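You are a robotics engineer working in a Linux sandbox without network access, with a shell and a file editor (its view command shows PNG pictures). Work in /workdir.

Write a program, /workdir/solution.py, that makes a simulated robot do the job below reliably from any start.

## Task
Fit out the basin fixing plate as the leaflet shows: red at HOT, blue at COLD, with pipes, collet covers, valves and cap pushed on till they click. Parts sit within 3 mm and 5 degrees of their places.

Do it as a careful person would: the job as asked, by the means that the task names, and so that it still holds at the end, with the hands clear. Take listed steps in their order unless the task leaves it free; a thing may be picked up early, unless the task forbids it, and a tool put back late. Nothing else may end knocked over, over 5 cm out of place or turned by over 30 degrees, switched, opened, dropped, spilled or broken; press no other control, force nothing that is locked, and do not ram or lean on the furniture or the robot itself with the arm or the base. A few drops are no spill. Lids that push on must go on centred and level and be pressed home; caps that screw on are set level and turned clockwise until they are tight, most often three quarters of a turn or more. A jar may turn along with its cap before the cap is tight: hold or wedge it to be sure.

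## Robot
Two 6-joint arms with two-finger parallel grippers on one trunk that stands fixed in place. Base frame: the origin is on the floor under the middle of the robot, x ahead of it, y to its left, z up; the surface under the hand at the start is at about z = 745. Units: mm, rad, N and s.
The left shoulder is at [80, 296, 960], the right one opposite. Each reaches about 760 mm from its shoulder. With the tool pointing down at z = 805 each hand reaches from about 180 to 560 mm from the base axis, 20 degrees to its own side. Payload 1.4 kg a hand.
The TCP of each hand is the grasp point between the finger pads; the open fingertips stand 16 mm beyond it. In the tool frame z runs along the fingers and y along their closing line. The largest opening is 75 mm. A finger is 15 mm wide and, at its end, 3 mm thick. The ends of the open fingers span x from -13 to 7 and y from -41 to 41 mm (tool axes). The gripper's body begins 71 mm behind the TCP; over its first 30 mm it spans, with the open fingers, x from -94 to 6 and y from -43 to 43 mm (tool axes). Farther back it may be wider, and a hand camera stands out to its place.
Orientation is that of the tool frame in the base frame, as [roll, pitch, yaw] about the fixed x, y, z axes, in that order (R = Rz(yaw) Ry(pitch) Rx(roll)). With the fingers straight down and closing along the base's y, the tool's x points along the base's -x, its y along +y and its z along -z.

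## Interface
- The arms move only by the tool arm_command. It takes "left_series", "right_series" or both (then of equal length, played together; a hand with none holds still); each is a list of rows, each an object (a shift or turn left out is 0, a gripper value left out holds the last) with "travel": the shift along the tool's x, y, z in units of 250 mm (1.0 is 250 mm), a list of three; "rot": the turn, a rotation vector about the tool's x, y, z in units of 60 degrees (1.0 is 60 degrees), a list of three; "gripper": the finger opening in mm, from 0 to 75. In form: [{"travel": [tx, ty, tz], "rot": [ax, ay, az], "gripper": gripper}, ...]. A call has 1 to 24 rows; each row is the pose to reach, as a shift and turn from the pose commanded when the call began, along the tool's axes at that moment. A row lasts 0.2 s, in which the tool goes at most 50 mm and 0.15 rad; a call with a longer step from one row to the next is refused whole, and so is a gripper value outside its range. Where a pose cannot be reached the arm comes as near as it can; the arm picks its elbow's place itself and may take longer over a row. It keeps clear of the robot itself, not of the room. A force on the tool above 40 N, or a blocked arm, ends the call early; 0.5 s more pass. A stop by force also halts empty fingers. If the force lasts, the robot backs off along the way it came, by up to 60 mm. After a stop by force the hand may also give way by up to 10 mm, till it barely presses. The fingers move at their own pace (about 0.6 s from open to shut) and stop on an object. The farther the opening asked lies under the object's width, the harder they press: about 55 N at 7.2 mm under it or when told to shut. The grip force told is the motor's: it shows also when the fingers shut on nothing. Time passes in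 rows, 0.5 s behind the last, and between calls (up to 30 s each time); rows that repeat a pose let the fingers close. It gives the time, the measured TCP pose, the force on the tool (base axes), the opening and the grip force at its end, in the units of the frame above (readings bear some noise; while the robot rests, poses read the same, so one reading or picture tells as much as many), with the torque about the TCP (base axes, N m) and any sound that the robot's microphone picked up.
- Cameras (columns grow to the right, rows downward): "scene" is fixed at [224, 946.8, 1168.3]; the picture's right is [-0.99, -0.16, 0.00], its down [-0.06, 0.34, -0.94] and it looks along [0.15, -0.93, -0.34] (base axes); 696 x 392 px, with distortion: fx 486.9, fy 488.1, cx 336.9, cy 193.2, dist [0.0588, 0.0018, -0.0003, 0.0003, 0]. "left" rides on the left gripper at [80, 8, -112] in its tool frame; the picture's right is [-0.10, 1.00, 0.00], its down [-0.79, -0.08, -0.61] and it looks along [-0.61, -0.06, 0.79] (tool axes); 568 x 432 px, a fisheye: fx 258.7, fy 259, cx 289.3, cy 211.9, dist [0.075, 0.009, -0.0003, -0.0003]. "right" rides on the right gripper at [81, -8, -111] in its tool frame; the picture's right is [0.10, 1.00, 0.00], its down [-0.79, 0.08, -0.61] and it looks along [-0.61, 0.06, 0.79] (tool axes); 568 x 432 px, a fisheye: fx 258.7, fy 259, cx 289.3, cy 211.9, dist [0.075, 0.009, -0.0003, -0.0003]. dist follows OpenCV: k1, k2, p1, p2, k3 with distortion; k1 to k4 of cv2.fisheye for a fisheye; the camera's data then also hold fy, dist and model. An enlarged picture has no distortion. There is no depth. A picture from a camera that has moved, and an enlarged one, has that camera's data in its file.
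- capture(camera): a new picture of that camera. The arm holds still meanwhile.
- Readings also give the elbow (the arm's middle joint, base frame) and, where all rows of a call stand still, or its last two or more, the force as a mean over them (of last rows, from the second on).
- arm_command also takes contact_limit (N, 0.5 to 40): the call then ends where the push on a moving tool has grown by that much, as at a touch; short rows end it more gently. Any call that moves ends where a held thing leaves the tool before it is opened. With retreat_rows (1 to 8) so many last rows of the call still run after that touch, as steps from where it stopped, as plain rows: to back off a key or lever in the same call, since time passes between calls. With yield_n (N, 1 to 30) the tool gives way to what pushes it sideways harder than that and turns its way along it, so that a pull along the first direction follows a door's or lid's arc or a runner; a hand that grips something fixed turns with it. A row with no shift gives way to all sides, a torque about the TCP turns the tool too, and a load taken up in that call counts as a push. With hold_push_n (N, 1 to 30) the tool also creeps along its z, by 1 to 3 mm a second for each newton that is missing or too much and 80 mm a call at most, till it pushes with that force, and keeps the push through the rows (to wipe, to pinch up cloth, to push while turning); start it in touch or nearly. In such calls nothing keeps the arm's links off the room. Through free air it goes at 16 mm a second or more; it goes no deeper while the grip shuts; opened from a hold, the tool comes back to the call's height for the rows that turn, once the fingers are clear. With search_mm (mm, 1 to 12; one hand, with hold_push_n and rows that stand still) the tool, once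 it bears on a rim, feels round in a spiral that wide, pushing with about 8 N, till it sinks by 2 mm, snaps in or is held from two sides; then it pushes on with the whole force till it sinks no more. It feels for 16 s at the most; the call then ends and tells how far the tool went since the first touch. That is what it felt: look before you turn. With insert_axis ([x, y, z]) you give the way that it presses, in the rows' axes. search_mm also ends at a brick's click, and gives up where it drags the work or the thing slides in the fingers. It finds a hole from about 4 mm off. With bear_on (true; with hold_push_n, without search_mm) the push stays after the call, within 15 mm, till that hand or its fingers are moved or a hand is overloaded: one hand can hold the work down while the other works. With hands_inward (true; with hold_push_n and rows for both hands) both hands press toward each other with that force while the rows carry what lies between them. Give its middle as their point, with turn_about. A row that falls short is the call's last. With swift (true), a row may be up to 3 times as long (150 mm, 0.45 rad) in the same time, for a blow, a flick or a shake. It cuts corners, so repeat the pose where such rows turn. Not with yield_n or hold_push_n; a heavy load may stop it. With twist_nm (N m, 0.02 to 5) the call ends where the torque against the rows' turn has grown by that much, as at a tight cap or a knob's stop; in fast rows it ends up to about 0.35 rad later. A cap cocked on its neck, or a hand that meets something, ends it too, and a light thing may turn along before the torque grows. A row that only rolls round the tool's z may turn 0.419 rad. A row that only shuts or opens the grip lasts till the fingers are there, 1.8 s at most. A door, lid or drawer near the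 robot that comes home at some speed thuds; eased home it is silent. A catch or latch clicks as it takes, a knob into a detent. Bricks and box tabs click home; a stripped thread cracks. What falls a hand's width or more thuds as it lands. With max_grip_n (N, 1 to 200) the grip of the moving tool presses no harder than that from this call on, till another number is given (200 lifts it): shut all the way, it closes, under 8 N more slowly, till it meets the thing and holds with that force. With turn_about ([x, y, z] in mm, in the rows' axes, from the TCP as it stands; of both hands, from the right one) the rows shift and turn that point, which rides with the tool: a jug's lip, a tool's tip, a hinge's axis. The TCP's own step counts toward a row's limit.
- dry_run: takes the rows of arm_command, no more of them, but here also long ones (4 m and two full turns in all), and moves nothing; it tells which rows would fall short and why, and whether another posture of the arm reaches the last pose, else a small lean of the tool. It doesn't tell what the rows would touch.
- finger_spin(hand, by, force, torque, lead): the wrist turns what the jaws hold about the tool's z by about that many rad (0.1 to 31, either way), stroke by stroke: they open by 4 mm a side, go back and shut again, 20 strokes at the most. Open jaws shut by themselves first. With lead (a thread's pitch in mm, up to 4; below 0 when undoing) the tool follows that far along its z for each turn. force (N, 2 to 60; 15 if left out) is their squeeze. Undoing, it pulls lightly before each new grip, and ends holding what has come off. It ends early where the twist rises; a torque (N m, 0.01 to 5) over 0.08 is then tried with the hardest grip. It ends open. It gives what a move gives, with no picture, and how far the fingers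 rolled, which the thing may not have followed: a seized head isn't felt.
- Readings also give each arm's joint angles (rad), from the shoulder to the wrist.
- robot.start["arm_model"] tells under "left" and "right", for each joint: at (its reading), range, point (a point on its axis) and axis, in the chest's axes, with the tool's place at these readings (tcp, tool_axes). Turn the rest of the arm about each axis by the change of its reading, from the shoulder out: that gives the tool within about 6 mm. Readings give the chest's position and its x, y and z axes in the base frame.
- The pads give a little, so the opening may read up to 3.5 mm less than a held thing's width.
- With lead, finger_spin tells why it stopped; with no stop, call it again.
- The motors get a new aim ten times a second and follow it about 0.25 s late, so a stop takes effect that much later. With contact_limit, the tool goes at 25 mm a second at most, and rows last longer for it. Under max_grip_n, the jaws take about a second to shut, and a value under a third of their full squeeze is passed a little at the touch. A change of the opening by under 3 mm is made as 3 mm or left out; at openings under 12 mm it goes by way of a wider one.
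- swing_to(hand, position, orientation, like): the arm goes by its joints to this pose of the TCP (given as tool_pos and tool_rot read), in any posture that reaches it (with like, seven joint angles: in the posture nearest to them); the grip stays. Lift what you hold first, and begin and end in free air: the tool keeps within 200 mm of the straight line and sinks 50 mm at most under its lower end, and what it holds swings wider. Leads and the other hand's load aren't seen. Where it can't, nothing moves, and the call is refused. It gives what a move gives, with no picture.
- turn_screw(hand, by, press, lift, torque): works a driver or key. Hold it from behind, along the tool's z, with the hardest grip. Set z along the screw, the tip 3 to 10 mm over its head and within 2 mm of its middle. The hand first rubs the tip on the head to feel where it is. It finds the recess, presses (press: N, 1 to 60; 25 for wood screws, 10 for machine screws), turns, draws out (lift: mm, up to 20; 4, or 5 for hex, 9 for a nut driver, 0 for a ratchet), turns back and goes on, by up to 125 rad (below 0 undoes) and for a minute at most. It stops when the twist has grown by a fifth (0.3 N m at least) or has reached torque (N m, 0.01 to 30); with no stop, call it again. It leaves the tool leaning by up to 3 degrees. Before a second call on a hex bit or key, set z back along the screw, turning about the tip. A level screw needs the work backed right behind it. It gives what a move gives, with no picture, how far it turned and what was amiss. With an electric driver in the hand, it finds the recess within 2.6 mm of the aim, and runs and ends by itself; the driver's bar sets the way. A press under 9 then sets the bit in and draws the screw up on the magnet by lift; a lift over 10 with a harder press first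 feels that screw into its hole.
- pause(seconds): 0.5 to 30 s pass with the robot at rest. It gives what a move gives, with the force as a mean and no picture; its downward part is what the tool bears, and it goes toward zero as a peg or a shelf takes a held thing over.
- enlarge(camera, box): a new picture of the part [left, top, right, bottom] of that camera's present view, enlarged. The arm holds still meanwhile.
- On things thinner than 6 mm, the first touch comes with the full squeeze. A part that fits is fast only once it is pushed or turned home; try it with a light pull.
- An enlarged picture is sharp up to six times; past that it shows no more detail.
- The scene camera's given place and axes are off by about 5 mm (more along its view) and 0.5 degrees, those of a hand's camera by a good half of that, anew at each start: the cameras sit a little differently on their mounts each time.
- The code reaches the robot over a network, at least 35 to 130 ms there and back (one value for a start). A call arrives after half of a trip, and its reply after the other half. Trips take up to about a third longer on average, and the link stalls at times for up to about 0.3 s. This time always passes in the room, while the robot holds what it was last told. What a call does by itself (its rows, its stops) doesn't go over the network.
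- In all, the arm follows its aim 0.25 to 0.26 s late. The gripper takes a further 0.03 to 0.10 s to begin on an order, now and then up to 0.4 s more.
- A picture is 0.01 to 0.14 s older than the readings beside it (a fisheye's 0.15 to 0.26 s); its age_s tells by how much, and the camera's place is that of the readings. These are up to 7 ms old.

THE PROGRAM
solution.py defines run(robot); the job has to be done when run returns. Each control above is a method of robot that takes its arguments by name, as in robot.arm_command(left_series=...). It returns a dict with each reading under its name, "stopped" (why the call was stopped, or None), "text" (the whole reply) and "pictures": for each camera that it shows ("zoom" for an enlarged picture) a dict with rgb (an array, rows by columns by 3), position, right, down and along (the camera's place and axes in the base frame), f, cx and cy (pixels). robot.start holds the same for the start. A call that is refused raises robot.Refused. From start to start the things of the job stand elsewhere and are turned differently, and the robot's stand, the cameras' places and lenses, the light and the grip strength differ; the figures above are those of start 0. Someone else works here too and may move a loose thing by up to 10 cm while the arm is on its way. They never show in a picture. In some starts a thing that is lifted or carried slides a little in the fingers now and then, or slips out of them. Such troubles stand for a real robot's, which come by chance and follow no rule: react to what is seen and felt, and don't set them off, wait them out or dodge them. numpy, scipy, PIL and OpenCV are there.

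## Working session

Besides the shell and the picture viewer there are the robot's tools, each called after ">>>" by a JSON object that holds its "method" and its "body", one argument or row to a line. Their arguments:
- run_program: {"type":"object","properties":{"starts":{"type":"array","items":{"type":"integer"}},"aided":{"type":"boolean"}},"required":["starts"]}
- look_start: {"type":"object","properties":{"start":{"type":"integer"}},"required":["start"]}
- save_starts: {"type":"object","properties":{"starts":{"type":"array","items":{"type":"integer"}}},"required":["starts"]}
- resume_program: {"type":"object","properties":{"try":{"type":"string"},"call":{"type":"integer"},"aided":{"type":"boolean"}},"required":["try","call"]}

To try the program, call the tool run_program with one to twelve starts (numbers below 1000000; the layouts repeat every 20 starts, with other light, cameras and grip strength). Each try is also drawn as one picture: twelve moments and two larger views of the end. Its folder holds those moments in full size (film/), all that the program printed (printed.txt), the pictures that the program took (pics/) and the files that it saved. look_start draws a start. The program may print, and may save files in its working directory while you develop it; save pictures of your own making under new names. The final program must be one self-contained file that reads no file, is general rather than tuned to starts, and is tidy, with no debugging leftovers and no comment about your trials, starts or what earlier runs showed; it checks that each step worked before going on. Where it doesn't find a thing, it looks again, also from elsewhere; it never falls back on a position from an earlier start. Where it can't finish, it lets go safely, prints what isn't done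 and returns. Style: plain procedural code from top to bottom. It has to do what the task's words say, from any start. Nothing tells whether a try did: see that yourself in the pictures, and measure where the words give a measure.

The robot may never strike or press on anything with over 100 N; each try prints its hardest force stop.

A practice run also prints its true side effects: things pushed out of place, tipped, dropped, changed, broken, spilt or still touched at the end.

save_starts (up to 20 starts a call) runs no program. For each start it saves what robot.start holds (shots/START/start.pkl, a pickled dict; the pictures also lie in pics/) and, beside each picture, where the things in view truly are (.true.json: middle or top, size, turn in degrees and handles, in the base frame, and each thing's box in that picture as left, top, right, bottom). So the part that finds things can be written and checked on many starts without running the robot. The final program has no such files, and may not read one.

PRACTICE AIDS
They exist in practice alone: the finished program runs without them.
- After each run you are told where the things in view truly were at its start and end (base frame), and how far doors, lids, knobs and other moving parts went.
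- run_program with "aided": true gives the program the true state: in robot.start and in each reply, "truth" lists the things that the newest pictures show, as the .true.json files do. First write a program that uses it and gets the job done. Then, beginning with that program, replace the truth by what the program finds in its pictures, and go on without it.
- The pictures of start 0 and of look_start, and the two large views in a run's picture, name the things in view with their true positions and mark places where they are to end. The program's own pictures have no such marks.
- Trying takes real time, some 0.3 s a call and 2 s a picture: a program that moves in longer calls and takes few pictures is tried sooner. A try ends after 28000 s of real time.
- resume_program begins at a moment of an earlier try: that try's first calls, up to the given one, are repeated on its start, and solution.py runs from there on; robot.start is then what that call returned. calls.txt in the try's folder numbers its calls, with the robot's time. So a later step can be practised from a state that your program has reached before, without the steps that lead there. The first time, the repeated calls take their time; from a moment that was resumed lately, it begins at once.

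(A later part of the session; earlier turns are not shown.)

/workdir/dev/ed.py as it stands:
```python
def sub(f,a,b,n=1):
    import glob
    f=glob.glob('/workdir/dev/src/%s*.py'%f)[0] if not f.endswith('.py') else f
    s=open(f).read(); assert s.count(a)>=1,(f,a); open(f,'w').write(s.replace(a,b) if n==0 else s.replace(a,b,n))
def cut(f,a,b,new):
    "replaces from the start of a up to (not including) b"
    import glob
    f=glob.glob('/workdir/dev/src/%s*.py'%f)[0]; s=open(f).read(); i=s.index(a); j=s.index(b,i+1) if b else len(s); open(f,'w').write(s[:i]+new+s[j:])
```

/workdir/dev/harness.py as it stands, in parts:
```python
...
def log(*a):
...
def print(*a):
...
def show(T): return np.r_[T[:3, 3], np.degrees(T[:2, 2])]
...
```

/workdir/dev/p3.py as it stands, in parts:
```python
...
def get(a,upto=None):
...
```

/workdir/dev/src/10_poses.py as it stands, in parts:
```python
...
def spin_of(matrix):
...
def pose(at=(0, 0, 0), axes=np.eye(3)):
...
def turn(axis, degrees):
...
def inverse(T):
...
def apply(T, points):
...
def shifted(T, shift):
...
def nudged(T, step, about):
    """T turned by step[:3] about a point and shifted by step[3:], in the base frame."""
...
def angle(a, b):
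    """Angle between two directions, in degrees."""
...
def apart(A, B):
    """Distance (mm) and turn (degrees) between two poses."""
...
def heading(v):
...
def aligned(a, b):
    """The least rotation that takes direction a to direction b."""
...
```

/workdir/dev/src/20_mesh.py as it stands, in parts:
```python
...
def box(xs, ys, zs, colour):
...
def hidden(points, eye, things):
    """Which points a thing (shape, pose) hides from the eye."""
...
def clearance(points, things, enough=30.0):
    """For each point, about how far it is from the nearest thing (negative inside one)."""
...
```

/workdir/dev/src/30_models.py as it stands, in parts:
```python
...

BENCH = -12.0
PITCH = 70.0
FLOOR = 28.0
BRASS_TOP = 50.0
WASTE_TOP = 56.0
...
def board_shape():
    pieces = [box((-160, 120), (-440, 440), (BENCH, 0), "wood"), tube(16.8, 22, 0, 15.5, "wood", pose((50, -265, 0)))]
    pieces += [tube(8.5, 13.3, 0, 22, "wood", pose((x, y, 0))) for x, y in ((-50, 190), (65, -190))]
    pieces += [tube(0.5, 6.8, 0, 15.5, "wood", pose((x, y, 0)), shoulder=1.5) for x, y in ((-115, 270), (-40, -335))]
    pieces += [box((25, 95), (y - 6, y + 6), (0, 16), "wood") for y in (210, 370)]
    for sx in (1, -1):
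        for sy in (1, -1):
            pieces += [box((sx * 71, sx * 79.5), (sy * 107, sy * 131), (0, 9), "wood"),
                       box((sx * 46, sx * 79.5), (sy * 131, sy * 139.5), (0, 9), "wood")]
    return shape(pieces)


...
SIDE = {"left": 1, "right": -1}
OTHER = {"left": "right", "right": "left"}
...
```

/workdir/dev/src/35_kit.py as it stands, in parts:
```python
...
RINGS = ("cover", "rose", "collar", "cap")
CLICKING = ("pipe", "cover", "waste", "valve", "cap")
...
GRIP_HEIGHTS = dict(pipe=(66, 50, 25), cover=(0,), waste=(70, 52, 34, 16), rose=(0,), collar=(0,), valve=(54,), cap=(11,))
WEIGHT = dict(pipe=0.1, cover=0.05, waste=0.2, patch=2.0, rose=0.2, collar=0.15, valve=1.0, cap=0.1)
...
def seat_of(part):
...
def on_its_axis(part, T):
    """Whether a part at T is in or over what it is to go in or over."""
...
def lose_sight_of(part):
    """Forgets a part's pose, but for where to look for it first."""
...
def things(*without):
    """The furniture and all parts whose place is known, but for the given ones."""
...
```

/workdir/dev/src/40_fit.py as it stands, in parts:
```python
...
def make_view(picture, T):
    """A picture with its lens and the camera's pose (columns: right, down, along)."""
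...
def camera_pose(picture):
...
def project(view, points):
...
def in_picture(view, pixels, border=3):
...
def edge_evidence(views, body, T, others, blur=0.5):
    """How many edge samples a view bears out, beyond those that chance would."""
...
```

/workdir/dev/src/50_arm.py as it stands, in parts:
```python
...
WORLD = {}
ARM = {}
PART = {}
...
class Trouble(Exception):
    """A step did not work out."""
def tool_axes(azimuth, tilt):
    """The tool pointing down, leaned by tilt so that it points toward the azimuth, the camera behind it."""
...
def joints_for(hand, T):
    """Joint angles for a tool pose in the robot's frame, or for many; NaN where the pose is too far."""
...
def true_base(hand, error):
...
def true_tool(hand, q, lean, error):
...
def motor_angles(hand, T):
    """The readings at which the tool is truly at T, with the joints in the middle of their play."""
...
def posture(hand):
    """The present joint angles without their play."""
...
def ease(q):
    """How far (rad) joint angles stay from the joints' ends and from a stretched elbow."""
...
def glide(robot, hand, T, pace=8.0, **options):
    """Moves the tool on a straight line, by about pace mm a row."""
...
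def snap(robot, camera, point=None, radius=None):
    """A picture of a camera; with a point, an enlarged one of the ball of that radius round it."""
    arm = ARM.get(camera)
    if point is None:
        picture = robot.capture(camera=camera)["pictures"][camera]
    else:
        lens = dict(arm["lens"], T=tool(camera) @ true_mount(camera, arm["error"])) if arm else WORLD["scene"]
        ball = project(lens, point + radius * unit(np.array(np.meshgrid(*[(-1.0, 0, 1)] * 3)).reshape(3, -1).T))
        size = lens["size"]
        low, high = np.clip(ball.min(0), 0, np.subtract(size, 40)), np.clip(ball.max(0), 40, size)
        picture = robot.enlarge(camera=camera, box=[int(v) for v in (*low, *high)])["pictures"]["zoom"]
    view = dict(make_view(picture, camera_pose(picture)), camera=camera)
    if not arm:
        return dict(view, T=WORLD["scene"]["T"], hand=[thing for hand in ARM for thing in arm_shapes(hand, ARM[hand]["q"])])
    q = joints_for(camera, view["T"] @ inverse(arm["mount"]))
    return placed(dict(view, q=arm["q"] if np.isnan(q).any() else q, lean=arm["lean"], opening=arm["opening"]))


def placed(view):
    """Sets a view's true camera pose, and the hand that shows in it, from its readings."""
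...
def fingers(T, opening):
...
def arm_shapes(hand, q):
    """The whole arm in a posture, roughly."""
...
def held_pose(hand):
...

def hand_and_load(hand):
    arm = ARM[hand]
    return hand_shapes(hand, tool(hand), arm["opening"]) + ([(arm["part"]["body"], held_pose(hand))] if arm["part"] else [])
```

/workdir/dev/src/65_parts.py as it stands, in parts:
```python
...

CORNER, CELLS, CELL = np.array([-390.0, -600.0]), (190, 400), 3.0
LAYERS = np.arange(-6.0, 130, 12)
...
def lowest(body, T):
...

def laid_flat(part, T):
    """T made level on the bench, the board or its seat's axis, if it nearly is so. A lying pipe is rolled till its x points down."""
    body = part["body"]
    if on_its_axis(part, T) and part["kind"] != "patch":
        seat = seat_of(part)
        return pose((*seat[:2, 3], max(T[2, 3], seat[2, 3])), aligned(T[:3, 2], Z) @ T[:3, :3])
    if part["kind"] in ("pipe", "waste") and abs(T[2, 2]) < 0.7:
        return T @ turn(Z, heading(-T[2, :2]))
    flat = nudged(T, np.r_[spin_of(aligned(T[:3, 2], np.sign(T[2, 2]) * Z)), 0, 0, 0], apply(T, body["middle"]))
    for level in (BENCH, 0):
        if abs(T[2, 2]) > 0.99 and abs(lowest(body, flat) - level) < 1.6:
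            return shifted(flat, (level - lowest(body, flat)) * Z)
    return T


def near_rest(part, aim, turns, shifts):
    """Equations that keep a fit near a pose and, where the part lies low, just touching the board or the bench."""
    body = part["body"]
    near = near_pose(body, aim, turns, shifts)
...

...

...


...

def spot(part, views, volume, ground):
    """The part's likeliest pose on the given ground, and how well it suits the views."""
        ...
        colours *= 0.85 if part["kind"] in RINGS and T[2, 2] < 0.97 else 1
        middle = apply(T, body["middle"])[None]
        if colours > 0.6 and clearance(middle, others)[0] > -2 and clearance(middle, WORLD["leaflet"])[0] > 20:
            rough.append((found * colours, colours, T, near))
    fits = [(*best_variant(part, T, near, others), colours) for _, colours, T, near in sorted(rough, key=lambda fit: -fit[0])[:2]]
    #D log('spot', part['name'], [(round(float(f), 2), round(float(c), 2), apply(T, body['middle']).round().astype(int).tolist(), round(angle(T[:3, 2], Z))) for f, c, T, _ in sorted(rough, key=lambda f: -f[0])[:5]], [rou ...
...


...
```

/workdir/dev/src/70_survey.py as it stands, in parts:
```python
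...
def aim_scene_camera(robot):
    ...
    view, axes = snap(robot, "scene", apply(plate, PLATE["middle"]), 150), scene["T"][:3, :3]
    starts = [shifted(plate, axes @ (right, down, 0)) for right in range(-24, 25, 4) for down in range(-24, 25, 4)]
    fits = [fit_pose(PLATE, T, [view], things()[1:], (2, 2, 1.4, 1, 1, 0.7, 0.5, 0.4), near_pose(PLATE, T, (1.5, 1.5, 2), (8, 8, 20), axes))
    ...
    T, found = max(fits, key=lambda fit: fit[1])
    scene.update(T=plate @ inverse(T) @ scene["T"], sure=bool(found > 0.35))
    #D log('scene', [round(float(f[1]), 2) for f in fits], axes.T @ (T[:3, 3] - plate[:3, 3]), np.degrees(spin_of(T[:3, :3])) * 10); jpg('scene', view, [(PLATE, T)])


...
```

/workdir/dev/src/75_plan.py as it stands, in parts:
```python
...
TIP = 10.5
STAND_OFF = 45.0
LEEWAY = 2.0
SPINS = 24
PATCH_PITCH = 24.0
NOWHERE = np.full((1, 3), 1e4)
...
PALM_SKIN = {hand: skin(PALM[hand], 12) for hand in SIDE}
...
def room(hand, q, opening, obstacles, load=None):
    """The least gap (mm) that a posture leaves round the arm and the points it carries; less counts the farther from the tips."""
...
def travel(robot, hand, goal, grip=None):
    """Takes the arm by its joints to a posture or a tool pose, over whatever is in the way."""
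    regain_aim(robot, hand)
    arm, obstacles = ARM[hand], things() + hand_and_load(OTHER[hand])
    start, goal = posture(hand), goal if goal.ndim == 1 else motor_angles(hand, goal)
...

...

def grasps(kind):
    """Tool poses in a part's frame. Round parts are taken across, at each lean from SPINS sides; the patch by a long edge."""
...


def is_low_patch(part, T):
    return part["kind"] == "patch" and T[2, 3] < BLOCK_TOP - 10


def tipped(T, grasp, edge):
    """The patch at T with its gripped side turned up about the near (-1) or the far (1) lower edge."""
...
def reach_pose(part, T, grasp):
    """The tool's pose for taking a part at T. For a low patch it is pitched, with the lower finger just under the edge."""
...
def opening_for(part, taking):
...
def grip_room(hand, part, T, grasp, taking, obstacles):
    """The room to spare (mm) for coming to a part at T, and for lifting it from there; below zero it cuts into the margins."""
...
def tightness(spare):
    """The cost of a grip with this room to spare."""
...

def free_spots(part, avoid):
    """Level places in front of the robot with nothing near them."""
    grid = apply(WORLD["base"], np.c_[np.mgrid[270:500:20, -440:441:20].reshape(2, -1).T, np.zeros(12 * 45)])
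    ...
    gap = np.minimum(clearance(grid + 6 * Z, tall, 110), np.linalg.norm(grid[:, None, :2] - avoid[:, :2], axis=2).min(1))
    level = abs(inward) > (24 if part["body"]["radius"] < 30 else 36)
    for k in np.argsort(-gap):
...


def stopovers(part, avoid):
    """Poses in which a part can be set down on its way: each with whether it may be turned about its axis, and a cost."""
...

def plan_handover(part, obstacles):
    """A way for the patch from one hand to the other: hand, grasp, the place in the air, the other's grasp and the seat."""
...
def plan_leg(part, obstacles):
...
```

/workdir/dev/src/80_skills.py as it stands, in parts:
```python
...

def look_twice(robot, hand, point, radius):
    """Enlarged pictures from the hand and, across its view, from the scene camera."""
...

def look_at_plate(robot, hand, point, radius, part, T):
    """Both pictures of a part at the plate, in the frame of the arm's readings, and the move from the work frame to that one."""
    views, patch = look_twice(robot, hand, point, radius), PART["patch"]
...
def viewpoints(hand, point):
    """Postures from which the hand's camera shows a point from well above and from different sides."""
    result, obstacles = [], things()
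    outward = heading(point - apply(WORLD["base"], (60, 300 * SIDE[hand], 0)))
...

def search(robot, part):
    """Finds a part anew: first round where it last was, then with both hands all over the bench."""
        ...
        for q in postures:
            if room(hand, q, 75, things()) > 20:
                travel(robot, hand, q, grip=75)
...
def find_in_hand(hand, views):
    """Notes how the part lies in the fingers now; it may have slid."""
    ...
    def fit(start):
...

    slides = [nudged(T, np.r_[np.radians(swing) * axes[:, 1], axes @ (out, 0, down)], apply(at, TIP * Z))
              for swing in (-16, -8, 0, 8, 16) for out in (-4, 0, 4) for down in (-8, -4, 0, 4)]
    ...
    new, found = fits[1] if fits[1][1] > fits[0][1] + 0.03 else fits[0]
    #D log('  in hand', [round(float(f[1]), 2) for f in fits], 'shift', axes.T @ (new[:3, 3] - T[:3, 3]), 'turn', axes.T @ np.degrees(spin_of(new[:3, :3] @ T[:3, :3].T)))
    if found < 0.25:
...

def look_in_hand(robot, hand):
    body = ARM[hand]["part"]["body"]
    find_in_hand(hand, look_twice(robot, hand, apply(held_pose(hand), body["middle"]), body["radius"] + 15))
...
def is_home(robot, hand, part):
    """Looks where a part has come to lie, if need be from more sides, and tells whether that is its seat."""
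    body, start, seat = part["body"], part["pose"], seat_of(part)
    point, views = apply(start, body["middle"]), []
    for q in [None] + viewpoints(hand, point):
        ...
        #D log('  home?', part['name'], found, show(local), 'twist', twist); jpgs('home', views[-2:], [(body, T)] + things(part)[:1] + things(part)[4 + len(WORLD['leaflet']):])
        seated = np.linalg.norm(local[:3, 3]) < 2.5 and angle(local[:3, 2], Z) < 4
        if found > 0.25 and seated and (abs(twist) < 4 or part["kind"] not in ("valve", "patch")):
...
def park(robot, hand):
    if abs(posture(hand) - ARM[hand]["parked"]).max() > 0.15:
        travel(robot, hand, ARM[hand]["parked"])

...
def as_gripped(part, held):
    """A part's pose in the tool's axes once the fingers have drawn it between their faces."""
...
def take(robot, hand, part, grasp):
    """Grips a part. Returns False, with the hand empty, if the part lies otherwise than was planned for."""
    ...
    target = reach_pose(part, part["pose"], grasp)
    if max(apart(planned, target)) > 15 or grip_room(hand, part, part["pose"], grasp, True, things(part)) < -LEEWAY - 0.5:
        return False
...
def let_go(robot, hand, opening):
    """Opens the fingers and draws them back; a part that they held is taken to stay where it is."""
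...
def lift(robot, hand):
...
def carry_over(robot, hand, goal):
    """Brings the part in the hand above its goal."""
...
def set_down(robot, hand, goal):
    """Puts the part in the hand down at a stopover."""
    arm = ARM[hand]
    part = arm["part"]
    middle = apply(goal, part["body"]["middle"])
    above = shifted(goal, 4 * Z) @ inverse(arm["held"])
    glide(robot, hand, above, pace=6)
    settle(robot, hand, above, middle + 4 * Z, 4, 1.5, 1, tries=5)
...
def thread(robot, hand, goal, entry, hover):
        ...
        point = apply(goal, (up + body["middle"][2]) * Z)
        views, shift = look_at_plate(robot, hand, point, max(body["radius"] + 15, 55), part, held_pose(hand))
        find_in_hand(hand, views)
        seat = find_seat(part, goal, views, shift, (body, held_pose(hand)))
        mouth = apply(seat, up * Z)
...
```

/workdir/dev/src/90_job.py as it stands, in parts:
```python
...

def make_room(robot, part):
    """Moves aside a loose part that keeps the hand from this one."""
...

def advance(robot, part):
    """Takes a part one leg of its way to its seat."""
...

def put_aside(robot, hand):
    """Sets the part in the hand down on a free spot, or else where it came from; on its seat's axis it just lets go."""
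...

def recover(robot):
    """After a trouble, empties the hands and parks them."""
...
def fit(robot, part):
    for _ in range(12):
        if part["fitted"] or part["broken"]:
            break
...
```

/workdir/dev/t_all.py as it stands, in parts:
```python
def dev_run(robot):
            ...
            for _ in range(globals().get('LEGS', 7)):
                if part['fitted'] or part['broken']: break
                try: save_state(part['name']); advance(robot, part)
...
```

```bash
cd /workdir && head -20 truth_all.txt | cut -c1-220; cat dev/c1.py; cat dev/data.py; cat dev/sm.py; ls runs/023_start48 | grep -E "state|pkl"
```

```text
--- start 0
basin fixing plate     [530.0, 70.0, 798.0] [260.0, 140.0, 83.0] -90.0 0 slr 
basin tails board      [510.0, 70.0, 762.0] [880.0, 280.0, 34.0] -90.0 0 slr 
chrome pipe rose       [408.0, 193.0, 763.0] [50.0, 50.0, 12.0] -177.0 0 slr 
chrome pipe rose       [493.0, 310.0, 763.0] [50.0, 50.0, 12.0] -81.0 0 slr 
cold collet cover      [298.0, 201.0, 750.0] [30.0, 30.0, 10.0] -66.0 0 slr 
cold stop valve        [504.0, -308.0, 771.0] [34.0, 46.0, 63.0] -58.0 85 slr 
cold tail pipe         [595.0, -120.0, 807.0] [15.0, 15.0, 95.0] -90.0 0 slr 
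hot collet cover       [461.0, -200.0, 762.0] [30.0, 30.0, 10.0] -144.0 0 slr 
hot stop valve         [347.0, 352.0, 763.0] [34.0, 46.0, 63.0] -94.0 99 slr 
hot tail pipe          [480.0, 260.0, 807.0] [15.0, 15.0, 95.0] -90.0 0 slr 
moisture board patch   [590.0, 360.0, 779.0] [260.0, 90.0, 12.0] -90.0 0 slr 
waste pipe collar      [441.0, -110.0, 762.0] [56.0, 56.0, 11.0] 96.0 0 slr 
waste tail pipe        [608.0, -161.0, 773.0] [32.0, 32.0, 85.0] -116.0 90 slr 
waste test cap         [567.0, -249.0, 767.0] [41.0, 41.0, 20.0] 144.0 0 slr 
--- start 1
basin fixing plate     [530.0, 70.0, 798.0] [260.0, 140.0, 83.0] -90.0 0 slr 
basin tails board      [510.0, 70.0, 762.0] [880.0, 280.0, 34.0] -90.0 0 slr 
chrome pipe rose       [305.0, -56.0, 751.0] [50.0, 50.0, 12.0] 20.0 0 slr 
chrome pipe rose       [512.0, 410.0, 763.0] [50.0, 50.0, 12.0] -112.0 0 slr 
# offline confirm test on old runs: python3 dev/c1.py RUN [mode] [starts]
import sys; a=sys.argv[1:]; sys.argv=sys.argv[:1]
exec(open('/workdir/dev/p3.py').read())
import glob,re,time
log=lambda *a:None
NM={'red pipe':'hot tail','blue pipe':'cold tail','red collet cover':'hot collet','blue collet cover':'cold collet','waste pipe':'waste tail','patch':'moisture','hot rose':'chrome','cold rose':'chrome','collar':'waste pipe collar','red valve':'hot stop','blue valve':'cold stop','cap':'waste test'}
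def view_at(d,n,hand):
    ns=[int(l.split()[0]) for l in open(d+'/calls.txt') if 'enlarge' in l]; f=sorted(glob.glob(d+'/pics/*_zoom.png'),key=lambda f:int(f.split('/')[-1].split('_')[0]))[ns.index(n)]
    if not os.path.exists(f): return None
    p=loadpic(f); v=make_view(p,camera_pose(p))
    if p['position'][2]>1250: return dict(v,camera='scene',T=WORLD['scene']['T'],hand=[])
    q=joints_for(hand,v['T']@inverse(ARM[hand]['mount'])); return placed(dict(v,camera=hand,q=q,lean=np.zeros(6),opening=50))
rows=[]
for d in sorted(glob.glob('/workdir/runs/%s_start*'%a[0])):
    s=int(d.split('start')[-1])
    if a[2:] and str(s) not in a[2:]: continue
    states={int(f.rsplit('_',1)[1][:-4]):f for f in glob.glob(d+'/state_*.pkl') if 'over' not in f.split('state_')[1][:5] and 'search' not in f}
    tr=truth_of(s); done=set()
    for l in open(d+'/log.txt'):
        m=re.match(r'\[(\d+) \d+s\] +confirm (.*?) ([\d.]+) ([\d.]+) \[(.*?)\] moved',l)
        if 'gripped' in l: done.add(name)
        if not m: continue
        n,name=int(m[1]),m[2]; get(states[max(k for k in states if k<n)][9:]); part=PART[name]
        if part['pose'] is None: continue
        g=glob.glob('%s/v%04d_confirm_*.jpg'%(d,n)); hand=[h for h in SIDE if any(h in f for f in g)][0]
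        views=[view_at(d,n-1,hand),view_at(d,n,hand)] if len(g)==2 else [view_at(d,n,hand)]
        if a[1]=='hand': views=views[:1]
        t=time.time(); T,found=refit(part,views); t=time.time()-t
        old=np.array(m[5].split(),float); oldT=pose(old[:3],aligned(Z,np.r_[np.radians(old[3:]),np.sqrt(max(0,1-(np.radians(old[3:])**2).sum()))]))
        mid=part['body']['middle']*(0,0,1); c=apply(T,mid); co=apply(oldT,mid)
        tt=min([t_ for t_ in tr if t_['name'].startswith(NM[name])],key=lambda t_:np.linalg.norm(t_['c']-c)); tc=tt['c']
        if part['kind']=='valve': tc=tc+6*T[:3,0]
        ok=name not in done and np.linalg.norm(tc-c)<15
        rows.append((part['kind'],abs(T[2,2])>.999,ok,c-tc,co-tc,found,float(m[3]),angle(T[:3,2],Z)-tt['tilt'],angle(oldT[:3,2],Z)-tt['tilt']))
        if found<0.5 or ok and (np.linalg.norm(c-tc)>4 or abs(rows[-1][7])>5): _bi.print(s,n,name,'found %.2f (%s)'%(found,m[3]),'err',c-tc,'old',co-tc,'tilt %.0f true %.0f old %.0f'%(angle(T[:3,2],Z),tt['tilt'],angle(oldT[:3,2],Z)),'ok' if ok else 'n/a','%.1fs'%t,flush=True)
for k in sorted({(r[0],r[1]) for r in rows}):
    R=[r for r in rows if r[:2]==k and r[2]]
    if R: _bi.print(k,len(R),'rms new',np.sqrt(np.mean([r[3]**2 for r in R],0)),'old',np.sqrt(np.mean([r[4]**2 for r in R],0)),'found %.2f %.2f'%(np.mean([r[5] for r in R]),np.mean([r[6] for r in R])),'tilt %.1f %.1f'%tuple(np.sqrt(np.mean([r[j]**2 for r in R])) for j in (7,8)))
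exec(open('/workdir/dev/lib.py').read())
import re
def truth_of(n):
    L=open('/workdir/truth_all.txt').read().split('--- start ')[1+n%20].split('\n')[1:]
    out=[]
    for l in L:
        m=re.match(r'(.*?)\s+\[(.*?)\] \[(.*?)\] (\S+) (\S+)',l)
        if m: out.append(dict(name=m[1],c=np.array(eval(m[2])),yaw=float(m[4]),tilt=float(m[5])))
    p=[t for t in out if t['name']=='hot tail pipe']; o=p[0]['c']-[-50,190,50] if p else [t for t in out if t['name']=='cold tail pipe'][0]['c']-[65,-190,50]
    for t in out: t['c']=t['c']-o
    return [t for t in out if 'basin' not in t['name']]
def surveys():
    return {int(f.split('start')[1].split('/')[0]):f for f in sorted(glob.glob('/workdir/runs/*/survey.pkl'))}
def load(n):
    D=undump(surveys()[n]); ARM.update(D['ARM']); WORLD.update(D['WORLD'])
    return [placed(v) for v in D['views']],D['points']
# compact per-run summary: python3 dev/sm.py 022 [starts]
import sys,glob,re
for d in sorted(glob.glob('/workdir/runs/%s_start*'%sys.argv[1]),key=lambda d:int(d.split('start')[-1])):
    if len(sys.argv)>2 and d.split('start')[-1] not in sys.argv[2:]: continue
    out=[];cur='';first=None;lastpress='';notes=[]
    for l in open(d+'/log.txt'):
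        m=re.match(r'\[(\d+) (\d+)s\] *(.*)',l)
        if not m: continue
        n,t=int(m[1]),m[3]
        if t.startswith('plan') or t.startswith('handover plan'):
            first=first or n; lean=re.search(r"\('(\w)\w+', (-?\d+), ('?)",t); cur+=' H' if t[0]=='h' else ' %s%s%s'%(lean[1],lean[2],'' if lean[3] else '>')
        elif re.match(r'stroke \d',t): cur+='t'
        elif t.startswith('press'):
            f=int(t.split()[1]); lastpress=f
            if f>=28: cur+='P'
        elif 'heard: snap' in t or 'click' in t: cur+='!'
        elif t.startswith('home?'): cur+='h'
        elif t.startswith('found'): cur+='S' if n>50 else ''
        elif t.startswith('>>'): cur+='{%d %s}'%(n,t.split('[',1)[-1][1:].replace('hand out of reach, approached as far as the arm can','OOR')[:38])
        elif t.startswith('PRINT'): cur+='<%d %s>'%(n,t[6:].replace('Trying again: ','')[:45])
        elif t.startswith('===='):
            out.append('%s@%s:%s%s'%(''.join(w[:2] for w in t.split()[1:-1]),first,cur,'' if t.endswith('True') else ' FAIL')); cur='';first=None
    print('--',d.split('start')[-1],' | '.join(out),cur, '| end',n)
search_364.pkl
search_374.pkl
state_blue_collet_cover_133.pkl
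state_blue_pipe_70.pkl
state_end_381.pkl
state_over_blue_collet_cover_143.pkl
state_over_blue_pipe_81.pkl
state_over_patch_246.pkl
state_over_red_collet_cover_121.pkl
state_over_red_pipe_57.pkl
state_over_waste_pipe_199.pkl
state_patch_221.pkl
state_patch_355.pkl
state_red_collet_cover_108.pkl
state_red_pipe_49.pkl
state_search_364.pkl
state_search_374.pkl
state_waste_pipe_164.pkl
state_waste_pipe_184.pkl
trace.pkl
```

```bash
cd /workdir && cp -r dev/src /tmp/src_before_ctx6 && cat > /tmp/e1.py <<'EOF'
exec(open('/workdir/dev/ed.py').read())
# ---- models
sub('30','BENCH = -12.0\n','BENCH = -12.0\nCUP_FLOOR = 2.5\nRAIL_TOP = 16.0\n')
sub('30','box((25, 95), (y - 6, y + 6), (0, 16), "wood")','box((25, 95), (y - 6, y + 6), (0, RAIL_TOP), "wood")')
# ---- laid_flat, priors
sub('65','CORNER, CELLS, CELL = np.array([-390.0, -600.0]), (190, 400), 3.0','CORNER, CELLS, CELL = np.array([-390.0, -552.0]), (190, 368), 3.0')
cut('65','def laid_flat','def near_rest','''def laid_flat(part, T):
    """T made level on what it stands on or on its seat's axis, if it nearly is so. A lying pipe is rolled till its x points down."""
    body, kind = part["body"], part["kind"]
    if on_its_axis(part, T) and kind != "patch":
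        seat = seat_of(part)
        return pose((*seat[:2, 3], max(T[2, 3], seat[2, 3])), aligned(T[:3, 2], Z) @ T[:3, :3])
    if kind in ("pipe", "waste") and abs(T[2, 2]) < 0.7:
        return T @ turn(Z, heading(-T[2, :2]))
    flat = nudged(T, np.r_[spin_of(aligned(T[:3, 2], np.sign(T[2, 2]) * Z)), 0, 0, 0], apply(T, body["middle"]))
    levels = np.array([BENCH, 0] + {"pipe": [CUP_FLOOR], "waste": [CUP_FLOOR], "patch": [RAIL_TOP]}.get(kind, []))
    rise = min(levels - lowest(body, flat), key=abs)
    upright, within = (0.99, 1.6) if kind in RINGS else (0.995, 3) if kind == "patch" else (0.98, 3)
    return shifted(flat, rise * Z) if abs(T[2, 2]) > upright and abs(rise) < within else T


''')
sub('65','''def spot(part, views, volume, ground):''','''def likelihood(part, middle):
    """How far a place is to be believed: less where the part was sought in vain, or far from where it last was."""
    far = part["last"] is not None and np.linalg.norm((middle - part["last"][:3, 3])[:2]) > 170
    return (0.85 if far else 1) * 0.75 ** sum(np.linalg.norm(middle - place) < 20 for place in part["missed"])


def spot(part, views, volume, ground):''')
sub('65','''        middle = apply(T, body["middle"])[None]
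        if colours > 0.6 and clearance(middle, others)[0] > -2 and clearance(middle, WORLD["leaflet"])[0] > 20:
            rough''','''        middle = apply(T, body["middle"])[None]
        if colours > 0.6 and clearance(middle, others)[0] > -2 and clearance(middle, WORLD["leaflet"])[0] > 20:
            colours *= likelihood(part, middle[0])
            rough''')
# ---- scene
sub('70','range(-24, 25, 4) for down in range(-24, 25, 4)','range(-32, 33, 4) for down in range(-32, 33, 4)')
sub('70','found > 0.35','found > 0.45')
# ---- arm
cut('50','def hand_and_load',None,'''def is_parked(hand):
    return abs(posture(hand) - ARM[hand]["parked"]).max() < 0.15


def in_the_way(hand):
    """All that a hand has to keep clear of, with the other arm and its load."""
    other = ARM[OTHER[hand]]
    load = [(other["part"]["body"], held_pose(OTHER[hand]))] if other["part"] else []
    return things() + arm_shapes(OTHER[hand], other["q"]) + load
''')
sub('50','''    view = dict(make_view(picture, camera_pose(picture)), camera=camera)
    if not arm:
        return dict(view, T=WORLD["scene"]["T"], hand=[thing for hand in ARM for thing in arm_shapes(hand, ARM[hand]["q"])])
    q = joints_for(camera, view["T"] @ inverse(arm["mount"]))
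    return placed(dict(view, q=arm["q"] if np.isnan(q).any() else q, lean=arm["lean"], opening=arm["opening"]))
''','''    view = dict(make_view(picture, camera_pose(picture)), camera=camera)
    arms = [thing for hand in ARM if hand != camera for thing in arm_shapes(hand, ARM[hand]["q"])]
    if not arm:
        return dict(view, T=WORLD["scene"]["T"], hand=arms)
    q = joints_for(camera, view["T"] @ inverse(arm["mount"]))
    view = placed(dict(view, q=arm["q"] if np.isnan(q).any() else q, lean=arm["lean"], opening=arm["opening"]))
    return dict(view, hand=view["hand"] + arms)
''')
# ---- planning
sub('75','things() + hand_and_load(OTHER[hand])','in_the_way(hand)')
cut('75','def grasps','def is_low_patch','''def grasps(kind, every=False):
    """Tool poses in a part's frame. Round parts are taken across, at each lean from SPINS sides; the patch by a long edge.

    With every, they include those that only serve to pick the part up.
    """
    if kind == "patch":
        return np.array([turn(Z, side) @ pose((-39, along, 6)) @ turn(Z, slant) @ turn(Y, 90) @ turn(Z, roll)
                         for side in (0, 180) for along in range(-75, 76, 15) for slant in range(-40, 41, 10) for roll in (90, -90)])
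    first, last = ((-90, 90) if every else (-30, 45)) if kind in RINGS else (-150, 150) if every else (-127.5, 127.5)
    heights, result = range(8, 81, 8) if every and kind in ("pipe", "waste") else GRIP_HEIGHTS[kind], []
    for lean in np.arange(first, last + 1, 7.5):
        least = 1.6 + 5.5 * np.cos(np.radians(lean)) + 6.2 * abs(np.sin(np.radians(lean)))
        sides = [pose(axes=tool_axes(360 * k / SPINS, lean)) @ pose(-TIP * Z) for k in range(SPINS)]
        result += [shifted(side, max(height, least) * Z) for height in heights for side in sides]
    return np.array(result)


''')
sub('75','def free_spots(part, avoid):\n    """Level places in front of the robot with nothing near them."""','def free_spots(part, avoid=NOWHERE):\n    """Level places in front of the robot with nothing near them, nor any of the points to avoid."""')
sub('75','''    level = abs(inward) > (24 if part["body"]["radius"] < 30 else 36)''','''    level = (abs(inward) > (24 if part["body"]["radius"] < 30 else 36)) & (abs(grid[:, 1]) < 470)''')
cut('75','def stopovers','def plan_handover','''def set_on(body, T, place):
    """T shifted so that the body stands on a place, with its middle above it."""
    return shifted(T, place - apply(T, body["middle"]) * (1, 1, 0) - lowest(body, T) * Z)


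def stopovers(part):
    """Poses in which a part can be set down on its way: each with whether it may be turned about its axis, and a cost."""
    kind, result = part["kind"], []
    lying = [turn(Y, 85) @ turn(Z, roll) for roll in (90, -90)] if kind == "valve" else [turn(Y, 90)]
    for place in free_spots(part) if kind != "patch" else ():
        if kind != "pipe":
            result.append((pose(place), True, 0.0))
        if kind not in RINGS and part["pose"][2, 2] < 0.7:
            result += [(set_on(part["body"], turn(Z, yaw) @ rest, place), False, 1.0) for yaw in range(0, 360, 30) for rest in lying]
    return result


def posture_costs(part, tools):
    """For each hand and tool pose, a cost by the arm's posture with this part; infinite where it cannot be."""
    outline = np.array([(-94, 0, -58, 1), (97, 0, -112, 1), (0, 43, -71, 1), (0, -43, -71, 1)], float)
    above = (tools[:, 2] @ outline.T).min(1) > BENCH
    costs = np.full((2, len(tools)), np.inf)
    for k, hand in enumerate(SIDE):
        error = ARM[hand]["error"]
        q = joints_for(hand, inverse(true_base(hand, error)) @ tools[above]) - error[:6]
        cost = 4 * (0.35 - ease(q)).clip(0) + 0.3 * (q[:, 4] - np.pi / 2) ** 2 + 0.05 * q[:, 5] ** 2
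        costs[k, above] = np.where(ease(q) > 0.07 + 0.02 * WEIGHT[part["kind"]], cost, np.inf)
    closing_slope, tilt = abs(tools[:, 2, 1]), np.arccos(-tools[:, 2, 2].clip(-1, 1))
    return costs + (0 if part["kind"] == "patch" else 3 * closing_slope ** 2 + 0.5 * tilt ** 2)


def grip_costs(part, T, options):
    """The same for each hand and grasp of a part at T."""
    return posture_costs(part, np.array([reach_pose(part, T, grasp) for grasp in options]) if part["kind"] == "patch" else T @ options)


def cheapest(costs, spare):
    """The index of the least cost once the tightness that spare(index) tells is added, or None."""
    best, least = None, np.inf
    for flat in np.argsort(costs, axis=None)[:3000]:
        index = np.unravel_index(flat, costs.shape)
        if costs[index] >= least:
            break
        cost = costs[index] + tightness(spare(*index))
        if cost < least:
            best, least = index, cost
    return best


def plan_pick_up(part, obstacles):
    """The best hand and grasp for just picking a part up, or None."""
    options, T, hands = grasps(part["kind"], every=True), part["pose"], list(SIDE)
    best = cheapest(grip_costs(part, T, options), lambda h, g: grip_room(hands[h], part, T, options[g], True, obstacles))
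    #D log('pick up', part['name'], best and (hands[best[0]], options[best[1]][:3, 3], options[best[1]][:3, 2] * 10, grip_room(hands[best[0]], part, T, options[best[1]], True, obstacles)))
    return best and (hands[best[0]], options[best[1]])


def plan_lay_down(hand, avoid):
    """A pose on a free spot at which the part in the hand can be let go, to tip over as little as may be."""
    part, held = ARM[hand]["part"], ARM[hand]["held"]
    body, kind, grasp, obstacles = part["body"], part["kind"], inverse(held), things()
    if kind == "patch":
        rests_, tips = [tipped(np.eye(4), grasp, 1)], [PATCH_PITCH]
    else:
        rests_ = [pose(axes=tool_axes(0, tilt)) @ held for tilt in range(-90, 91, 3)]
        tilts = [angle(T[:3, 2], Z) for T in rests_]
        tips = [tilt if kind in RINGS or tilt < 2.5 and kind != "pipe" else 8 + abs(tilt - 90) for tilt in tilts]
    ways = [(set_on(body, turn(Z, yaw) @ T, np.zeros(3)), tip) for T, tip in zip(rests_, tips) if tip < 50 for yaw in range(0, 360, 15)]
    places = [(shifted(T, place), 0.1 * tip + 0.04 * k) for k, place in enumerate(free_spots(part, avoid)) for T, tip in ways]
    places += [(tipped(part["last"] @ turn(Z, yaw), grasp, 1), -9) for yaw in (0, 180) if kind == "patch"]

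    def spare(k):
        T = places[k][0]
        postures = [motor_angles(hand, at) for at in (T @ grasp, T @ grasp @ pose(-STAND_OFF * Z), shifted(T @ grasp, 50 * Z))]
        gaps = [room(hand, q, opening_for(part, True), obstacles) if ease(q) > 0.04 else -np.inf for q in postures]
        return min(gaps[0] - 0.7, min(gaps[1:]) - 5, clearance(apply(T, part["skin"]) + 4 * Z, obstacles).min() - 3)

    tools = np.array([T for T, _ in places]).reshape(-1, 4, 4) @ grasp
    best = cheapest(posture_costs(part, tools)[list(SIDE).index(hand)] + [cost for _, cost in places], spare)
    if best is None:
        raise Trouble(f"there is no place to put the {part['name']} down")
    #D log('lay down', part['name'], show(places[best[0]][0]), places[best[0]][1], spare(*best))
    return places[best[0]][0]


def plan(part, obstacles):
    """The first leg (hand, grasp, where to) of the cheapest way, by stopovers if need be, to get a part to its seat; or None."""
    kind, options, started = part["kind"], grasps(part["kind"]), on_its_axis(part, part["pose"])
    seats = [(seat_of(part) @ turn(Z, yaw), kind not in ("valve", "patch"), 0.0) for yaw in ((0, 180) if kind == "patch" else (0,))]
    places = [(part["pose"], False, 0.0)] + seats + ([] if started else stopovers(part))
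    costs = np.stack([grip_costs(part, T, options) + extra for T, _, extra in places], 1)
    lean = np.degrees(np.arccos(-options[:, 2, 2].clip(-1, 1)))
    if kind == "patch":
        costs[:, 0] += (options[:, 1, 3] / 60) ** 2 + 2 * options[:, 1, 2] ** 2
    elif kind in CLICKING:
        costs[:, 1] += 0.03 * (GRIP_HEIGHTS[kind][0] - (options @ (0, 0, TIP, 1))[:, 2]).clip(0)
        costs[:, 1] += 2 * (options[:, 2, 0] > 0) + (lean / 45) ** 2 + np.where(lean > 46, np.inf if kind == "valve" or started else 4, 0)
    index = np.arange(len(options))
    nodes = [(p, k) for p, (_, round_, _) in enumerate(places) for k in range(SPINS if round_ else 1)]
    place = np.array([p for p, _ in nodes])
    grasp = np.array([index - index % SPINS + (index + k) % SPINS if k else index for _, k in nodes])
    goals, checked = (place > 0) & (place <= len(seats)), np.zeros(costs.shape, bool)

    def check(h, p, g):
        if not checked[h, p, g] and np.isfinite(costs[h, p, g]):
            spare = grip_room(list(SIDE)[h], part, places[p][0], options[g], not 0 < p <= len(seats), obstacles)
            costs[h, p, g] += tightness(spare) if p or started or kind == "patch" or spare > -1 else np.inf
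        checked[h, p, g] = True

    for h, p, g in np.argwhere(np.isfinite(costs[:, :1 + len(seats)])):
        check(h, p, g)
    for _ in range(150):
        table = costs[:, place[:, None], grasp]
        to_go = np.where(goals, 0, np.inf)
        for _ in range(3):
            holding = (table + to_go[:, None])[:, 1:].min(1)
            to_go = np.where(goals, 0, 3 + (table + holding[:, None]).min((0, 2)))
        if not np.isfinite(to_go[0]):
            return None
        node, legs = 0, []
        while not goals[node]:
            h, g = np.unravel_index((table[:, node] + holding).argmin(), holding.shape)
            after = 1 + (table[h, 1:, g] + to_go[1:]).argmin()
            legs, node = legs + [(h, g, node, after)], after
        steps = [(h, place[n], grasp[n, g]) for h, g, *ends in legs for n in ends]
        if all(checked[step] for step in steps):
            break
        for step in steps:
            check(*step)
    h, g, _, after = legs[0]
    #D log('plan', part['name'], to_go[0], [(list(SIDE)[h], round(lean[g] * np.sign(options[g, 2, 0] * -1 + 1e-9)), 'seat' if goals[b] else (places[place[b]][0][:3, 3].round().astype(int).tolist(), round(angle(places[place[b]][0][:3, 2], Z)))) for h, g, a, b in legs], 'spots', len(places))
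    return list(SIDE)[h], options[g], places[place[after]][0] @ turn(Z, 360 * nodes[after][1] / SPINS)


''')
sub('75','rests_','turns',0)
# ---- skills
cut('80','def look_twice','def look_at_plate','''def look_closely(robot, hand, point, radius):
    """Enlarged pictures from the hand and, across its view, from the scene camera and the other hand unless that is parked."""
    cameras = [hand] + ["scene"] * WORLD["scene"]["sure"] + [OTHER[hand]] * (not is_parked(OTHER[hand]))
    return [snap(robot, camera, point, radius) for camera in cameras]


''')
sub('80','look_twice','look_closely',0)
sub('80','"""Both pictures of a part at the plate,','"""Pictures of a part at the plate,')
sub('80','result, obstacles = [], things()','result, obstacles = [], in_the_way(hand)')
sub('80','''def search(robot, part):''','''def watch(robot, hand):
    """Brings the other hand to where its camera shows the part in this one from above."""
    point = apply(held_pose(hand), ARM[hand]["part"]["body"]["middle"])
    for q in viewpoints(OTHER[hand], point)[:1] if is_parked(OTHER[hand]) else ():
        travel(robot, OTHER[hand], q, grip=75)


def search(robot, part):''')
sub('80','if room(hand, q, 75, things()) > 20:','if room(hand, q, 75, in_the_way(hand)) > 20:')
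cut('80','    slides = [nudged','    #D log(\'  in hand\'','''    swings, downs = (range(-12, 13, 4), range(-4, 17, 4)) if flat else (range(-40, 41, 8), range(-8, 5, 4))
    slides = [nudged(T, np.r_[np.radians(swing) * axes[:, 1], axes @ (out, 0, down)], apply(at, TIP * Z))
              for swing in swings for out in range(-8, 9, 4) for down in downs]
    fits = [fit(start) for start in [T] + sorted(slides, key=lambda start: edge_evidence(views, body, start, [], 1.2))[-2:]]
    new, found = max(fits, key=lambda fit: fit[1] - 0.002 * sum(apart(fit[0], T)))
''')
sub('80','''    body, start, seat = part["body"], part["pose"], seat_of(part)
''','''    body, start, seat = part["body"], laid_flat(part, part["pose"]), seat_of(part)
''')
sub('80','''seated = np.linalg.norm(local[:3, 3]) < 2.5 and''','''seated = np.linalg.norm(apply(T - seat, body["middle"] * Z)) < 2.5 and''')
sub('80','''    if abs(posture(hand) - ARM[hand]["parked"]).max() > 0.15:
''','''    if not is_parked(hand):
''')
sub('80','things(part)) < -LEEWAY - 0.5:','things(part)) < -1.75 * LEEWAY:')
sub('80','''    look_in_hand(robot, hand)
    target = held_pose(hand) @ grasp''','''    watch(robot, hand)
    look_in_hand(robot, hand)
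    target = held_pose(hand) @ grasp''')
sub('80','''        views, shift = look_at_plate(robot, hand, point, max(body["radius"] + 15, 55), part, held_pose(hand))
        find_in_hand(hand, views)
''','''        if part["kind"] == "patch" or trial > 1:
            watch(robot, hand)
        views, shift = look_at_plate(robot, hand, point, max(body["radius"] + 15, 55), part, held_pose(hand))
        find_in_hand(hand, views)
        if angle(held_pose(hand)[:3, 2], goal[:3, 2]) > 6:
            if grip_room(hand, part, goal, inverse(arm["held"]), False, things()) < -1.75 * LEEWAY:
                raise Trouble(f"the {part['name']} has swung too far in the fingers")
            continue
''')
sub('80','''    part = arm["part"]
    for _ in range(4):
        glide(robot, hand, shifted(seat, -1''','''    part = arm["part"]
    park(robot, OTHER[hand])
    for _ in range(4):
        glide(robot, hand, shifted(seat, -1''')
sub('80','"""Puts the part in the hand down at a stopover."""','"""Puts the part in the hand down on the board or the bench."""')
# ---- job
cut('90','def make_room','def advance','''def put_aside(robot, hand, avoid=NOWHERE):
    """Sets the part in the hand down on a free spot; on its seat's axis it just lets go."""
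    part = ARM[hand]["part"]
    if on_its_axis(part, held_pose(hand)):
        return let_go(robot, hand, opening_for(part, False))
    goal = plan_lay_down(hand, avoid)
    carry_over(robot, hand, goal)
    set_down(robot, hand, goal)


def move_aside(robot, part, hand, grasp, avoid=NOWHERE):
    """Takes a part as it lies and puts it on a free spot."""
    if take(robot, hand, part, grasp):
        lift(robot, hand)
        look_in_hand(robot, hand)
        put_aside(robot, hand, avoid)
    search(robot, part)


def make_room(robot, part):
    """Where no grip leads to a part's seat, moves that part or else a loose one that is in the hand's way."""
    grip = plan_pick_up(part, things(part)) if part["kind"] != "patch" else None
    if grip:
        return move_aside(robot, part, *grip)
    loose = [other for other in PART.values() if other is not part and not other["fitted"] and other["pose"] is not None]
    grip = plan_leg(part, things(part, *loose)) or plan_pick_up(part, things(part, *loose))
    if not grip:
        raise Trouble(f"no grip was found for the {part['name']}")
    hand, grasp = grip[:2]
    at = reach_pose(part, part["pose"], grasp)
    way = np.vstack([apply(at @ pose(-back * Z), PALM_SKIN[hand]) for back in (-70, 0, STAND_OFF)])
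    for other in sorted(loose, key=lambda other: grip_room(hand, part, part["pose"], grasp, True, [(other["body"], other["pose"])])):
        grip = plan_pick_up(other, things(other)) if other["kind"] != "patch" else None
        if grip:
            return move_aside(robot, other, *grip, way[way[:, 2] < 90])
    raise Trouble(f"the {part['name']} cannot be got at")


''')
cut('90','def put_aside(robot, hand):','def recover','')
sub('90','''    for _ in range(12):
        if part["fitted"] or part["broken"]:''','''    for _ in range(16):
        if part["fitted"] or part["broken"] or any(arm["part"] for arm in ARM.values()):''')
sub('/workdir/dev/t_all.py',"if part['fitted'] or part['broken']: break","if part['fitted'] or part['broken'] or any(a['part'] for a in ARM.values()): break")
EOF
python3 /tmp/e1.py && python3 dev/build.py dev/t_all.py LEGS=12 && grep -n "NOWHERE\|hand_and_load" dev/src/*.py | cut -c1-140
```

```text
2217 lines
dev/src/75_plan.py:10:NOWHERE = np.full((1, 3), 1e4)
dev/src/75_plan.py:134:def free_spots(part, avoid=NOWHERE):
dev/src/90_job.py:5:def put_aside(robot, hand, avoid=NOWHERE):
dev/src/90_job.py:15:def move_aside(robot, part, hand, grasp, avoid=NOWHERE):
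```

```bash
cd /workdir && cat > /tmp/e2.py <<'EOF'
exec(open('/workdir/dev/ed.py').read())
cut('80','def watch','def search','''def watch(robot, hand):
    """Brings the other hand to where its camera shows most of the part in this one."""
    other, body, T = OTHER[hand], ARM[hand]["part"]["body"], held_pose(hand)

    def covered(q):
        eye = true_tool(other, q, 0, ARM[other]["error"]) @ ARM[other]["mount"]
        return hidden(apply(T, body["corners"]), eye[:3, 3], arm_shapes(hand, ARM[hand]["q"])).mean()

    postures = viewpoints(other, apply(T, body["middle"])) if is_parked(other) else []
    if postures:
        travel(robot, other, min(postures, key=covered), grip=75)


''')
EOF
python3 /tmp/e2.py; cat > dev/p7.py <<'EOF'
# python3 dev/p7.py state.pkl "part": plan, fallback pick-up and lay-down
import sys; a=sys.argv[1:]; sys.argv=sys.argv[:1]
exec(open('/workdir/dev/p3.py').read())
import time
log=lambda *a:_bi.print(*a)
get(a[0],a[1]); p=PART[a[1]]; _bi.print(show(p['pose'])); t=time.time(); r=plan_leg(p,things(p)); _bi.print('plan',r and r[1][:3,3].round(),time.time()-t)
t=time.time(); g=plan_pick_up(p,things(p)); _bi.print('t',time.time()-t)
if g:
    h,G=g; held=as_gripped(p,inverse(G)) ; _bi.print('tool tilt',angle((p['pose']@G)[:3,2],-Z)); ARM[h].update(part=p,held=held); lose_sight_of(p)
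    t=time.time(); T=plan_lay_down(h,NOWHERE); _bi.print('t',time.time()-t,'tool tilt',angle((T@G)[:3,2],-Z))
EOF
python3 dev/p7.py runs/023_start54/state_collar_362.pkl collar; python3 dev/p7.py runs/023_start46/state_waste_pipe_174.pkl "waste pipe";  python3 dev/p7.py runs/023_start48/state_patch_221.pkl "patch"; ls runs/023_start51/state*val* runs/023_start45/state*cov*
```

```text
[ 127.  -314.6   -2.4   19.8    0.4]
plan None 1.2425549030303955
pick up collar ('right', array([-7.9, -4.5, 15. ]), array([ 7.5,  4.3, -5. ]), np.float64(3.8620780386634337))
t 0.13985943794250488
tool tilt 42.989609159275204
lay down collar [-130.3 -254.9    2.9    5.2    3. ] 0.6799999999999964 1.0
t 1.9818916320800781 tool tilt 54.00000000000001
[  33.8 -210.8   14.5   49.4  -28.9]
plan waste pipe 14.745188949686987 [('right', 128, ([-313, 9, 4], 90)), ('left', 45, 'seat')] spots 392
plan [-8.  0. 64.] 20.396021127700806
pick up waste pipe ('right', array([-7.4,  0. , 72.6]), array([7.1, 0. , 7.1]), np.float64(2.4968401241129055))
t 0.608814001083374
tool tilt 45.892482565177495
lay down waste pipe [-313.4    8.8    4.    28.6   49.6] 0.8400000000000001 1.0
t 2.5550878047943115 tool tilt 45.0
[ 59.9 289.8  16.   -0.   -0. ]
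handover plan 2.5683815310830296 left [-39.   0.   6.] [0.9 0.3 0. ] [39. 30.  6.] [-1.   0.2  0. ] [ -27.3 -117.2  259.1   -1.3   -0. ] -89.15784468306288
plan [-39.   0.   6.] 10.394313097000122
pick up patch ('left', array([-39., -60.,   6.]), array([10.,  0.,  0.]), np.float64(3.2286684660402614))
t 1.0152058601379395
tool tilt 90.00000000000101
lay down patch [ 63.8 289.8  34.3  23.3   0. ] -9 3.65263028093117
t 0.023685216903686523 tool tilt 66.000000000001
runs/023_start45/state_blue_collet_cover_143.pkl
runs/023_start45/state_blue_collet_cover_173.pkl
runs/023_start45/state_blue_collet_cover_187.pkl
runs/023_start45/state_blue_collet_cover_196.pkl
runs/023_start45/state_blue_collet_cover_208.pkl
runs/023_start45/state_blue_collet_cover_221.pkl
runs/023_start45/state_blue_collet_cover_231.pkl
runs/023_start45/state_over_blue_collet_cover_155.pkl
runs/023_start45/state_over_red_collet_cover_123.pkl
runs/023_start45/state_red_collet_cover_114.pkl
runs/023_start51/state_blue_valve_432.pkl
runs/023_start51/state_blue_valve_438.pkl
runs/023_start51/state_blue_valve_448.pkl
runs/023_start51/state_blue_valve_451.pkl
runs/023_start51/state_blue_valve_453.pkl
runs/023_start51/state_blue_valve_463.pkl
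runs/023_start51/state_blue_valve_483.pkl
runs/023_start51/state_over_red_valve_407.pkl
runs/023_start51/state_red_valve_368.pkl
runs/023_start51/state_red_valve_373.pkl
runs/023_start51/state_red_valve_397.pkl
```

```bash
cd /workdir && cat > dev/p8.py <<'EOF'
# watcher viewpoints for 'over' states
import sys; a=sys.argv[1:]; sys.argv=sys.argv[:1]
exec(open('/workdir/dev/p3.py').read())
import glob,time
for f in sorted(glob.glob('/workdir/runs/%s_start*/state_over_%s_*.pkl'%(a[0],a[1]))):
    get(f[9:]); hand=[h for h in ARM if ARM[h]['part']][0]; other=OTHER[hand]; body=ARM[hand]['part']['body']; T=held_pose(hand); T=shifted(T,-18*Z)
    out=[]
    for q in viewpoints(other,apply(T,body['middle'])):
        E=true_tool(other,q,0,ARM[other]['error'])@ARM[other]['mount']; d=E[:3,3]-apply(T,body['middle'])
        v=dict(ARM[other]['lens'],T=E); pts=apply(T,body['corners'])
        out.append('el %.0f az %.0f d %.0f hid %.2f own %.2f in %.2f room %.0f'%(90-angle(d,Z),heading(d),np.linalg.norm(d),hidden(pts,E[:3,3],arm_shapes(hand,ARM[hand]['q'])).mean(),hidden(pts,E[:3,3],fingers(true_tool(other,q,0,ARM[other]['error']),75)).mean(),in_picture(v,project(v,pts)).mean(),room(other,q,75,in_the_way(other))))
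    _bi.print(f.split('/')[3],hand,out)
EOF
python3 dev/p8.py 023 patch; python3 dev/p8.py 023 collar
```

```text
023_start42 left ['el 38 az -145 d 230 hid 0.00 own 0.00 in 0.75 room 25']
023_start47 left ['el 38 az -142 d 230 hid 0.00 own 0.00 in 0.75 room 25', 'el 38 az -97 d 230 hid 0.00 own 0.00 in 0.50 room 25', 'el 38 az 173 d 230 hid 0.00 own 0.00 in 1.00 room 25']
023_start48 right ['el 54 az 155 d 246 hid 0.00 own 0.00 in 0.75 room 25', 'el 38 az -159 d 231 hid 0.25 own 0.00 in 0.75 room 25', 'el 38 az 111 d 231 hid 0.00 own 0.00 in 0.50 room 25']
023_start49 left ['el 38 az -147 d 230 hid 0.00 own 0.00 in 0.75 room 25', 'el 38 az -102 d 230 hid 0.00 own 0.00 in 0.50 room 25', 'el 38 az 168 d 230 hid 0.25 own 0.00 in 1.00 room 25']
023_start50 left ['el 38 az -146 d 230 hid 0.00 own 0.00 in 0.75 room 25', 'el 38 az -101 d 230 hid 0.00 own 0.00 in 0.50 room 25']
023_start51 left ['el 38 az -146 d 230 hid 0.00 own 0.00 in 0.75 room 25', 'el 38 az -101 d 230 hid 0.00 own 0.00 in 0.50 room 25']
023_start52 right ['el 38 az 146 d 232 hid 0.12 own 0.00 in 0.75 room 25', 'el 38 az -169 d 232 hid 0.25 own 0.00 in 1.00 room 25', 'el 38 az 101 d 232 hid 0.00 own 0.00 in 0.50 room 25']
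023_start53 right ['el 38 az 159 d 231 hid 0.00 own 0.00 in 0.75 room 25', 'el 38 az -156 d 231 hid 0.00 own 0.00 in 0.75 room 25', 'el 38 az 114 d 231 hid 0.00 own 0.00 in 0.50 room 25']
023_start54 right ['el 38 az 151 d 231 hid 0.00 own 0.00 in 0.75 room 25', 'el 38 az -164 d 231 hid 0.12 own 0.00 in 0.88 room 25', 'el 38 az 106 d 231 hid 0.00 own 0.00 in 0.50 room 25']
023_start55 right ['el 38 az 141 d 231 hid 0.12 own 0.00 in 0.75 room 25', 'el 38 az -174 d 231 hid 0.25 own 0.00 in 1.00 room 25', 'el 38 az 96 d 231 hid 0.00 own 0.00 in 0.50 room 25']
023_start42 right []
023_start47 right []
023_start49 right []
023_start50 right []
023_start51 right []
023_start52 right []
023_start53 left []
023_start55 right []
```

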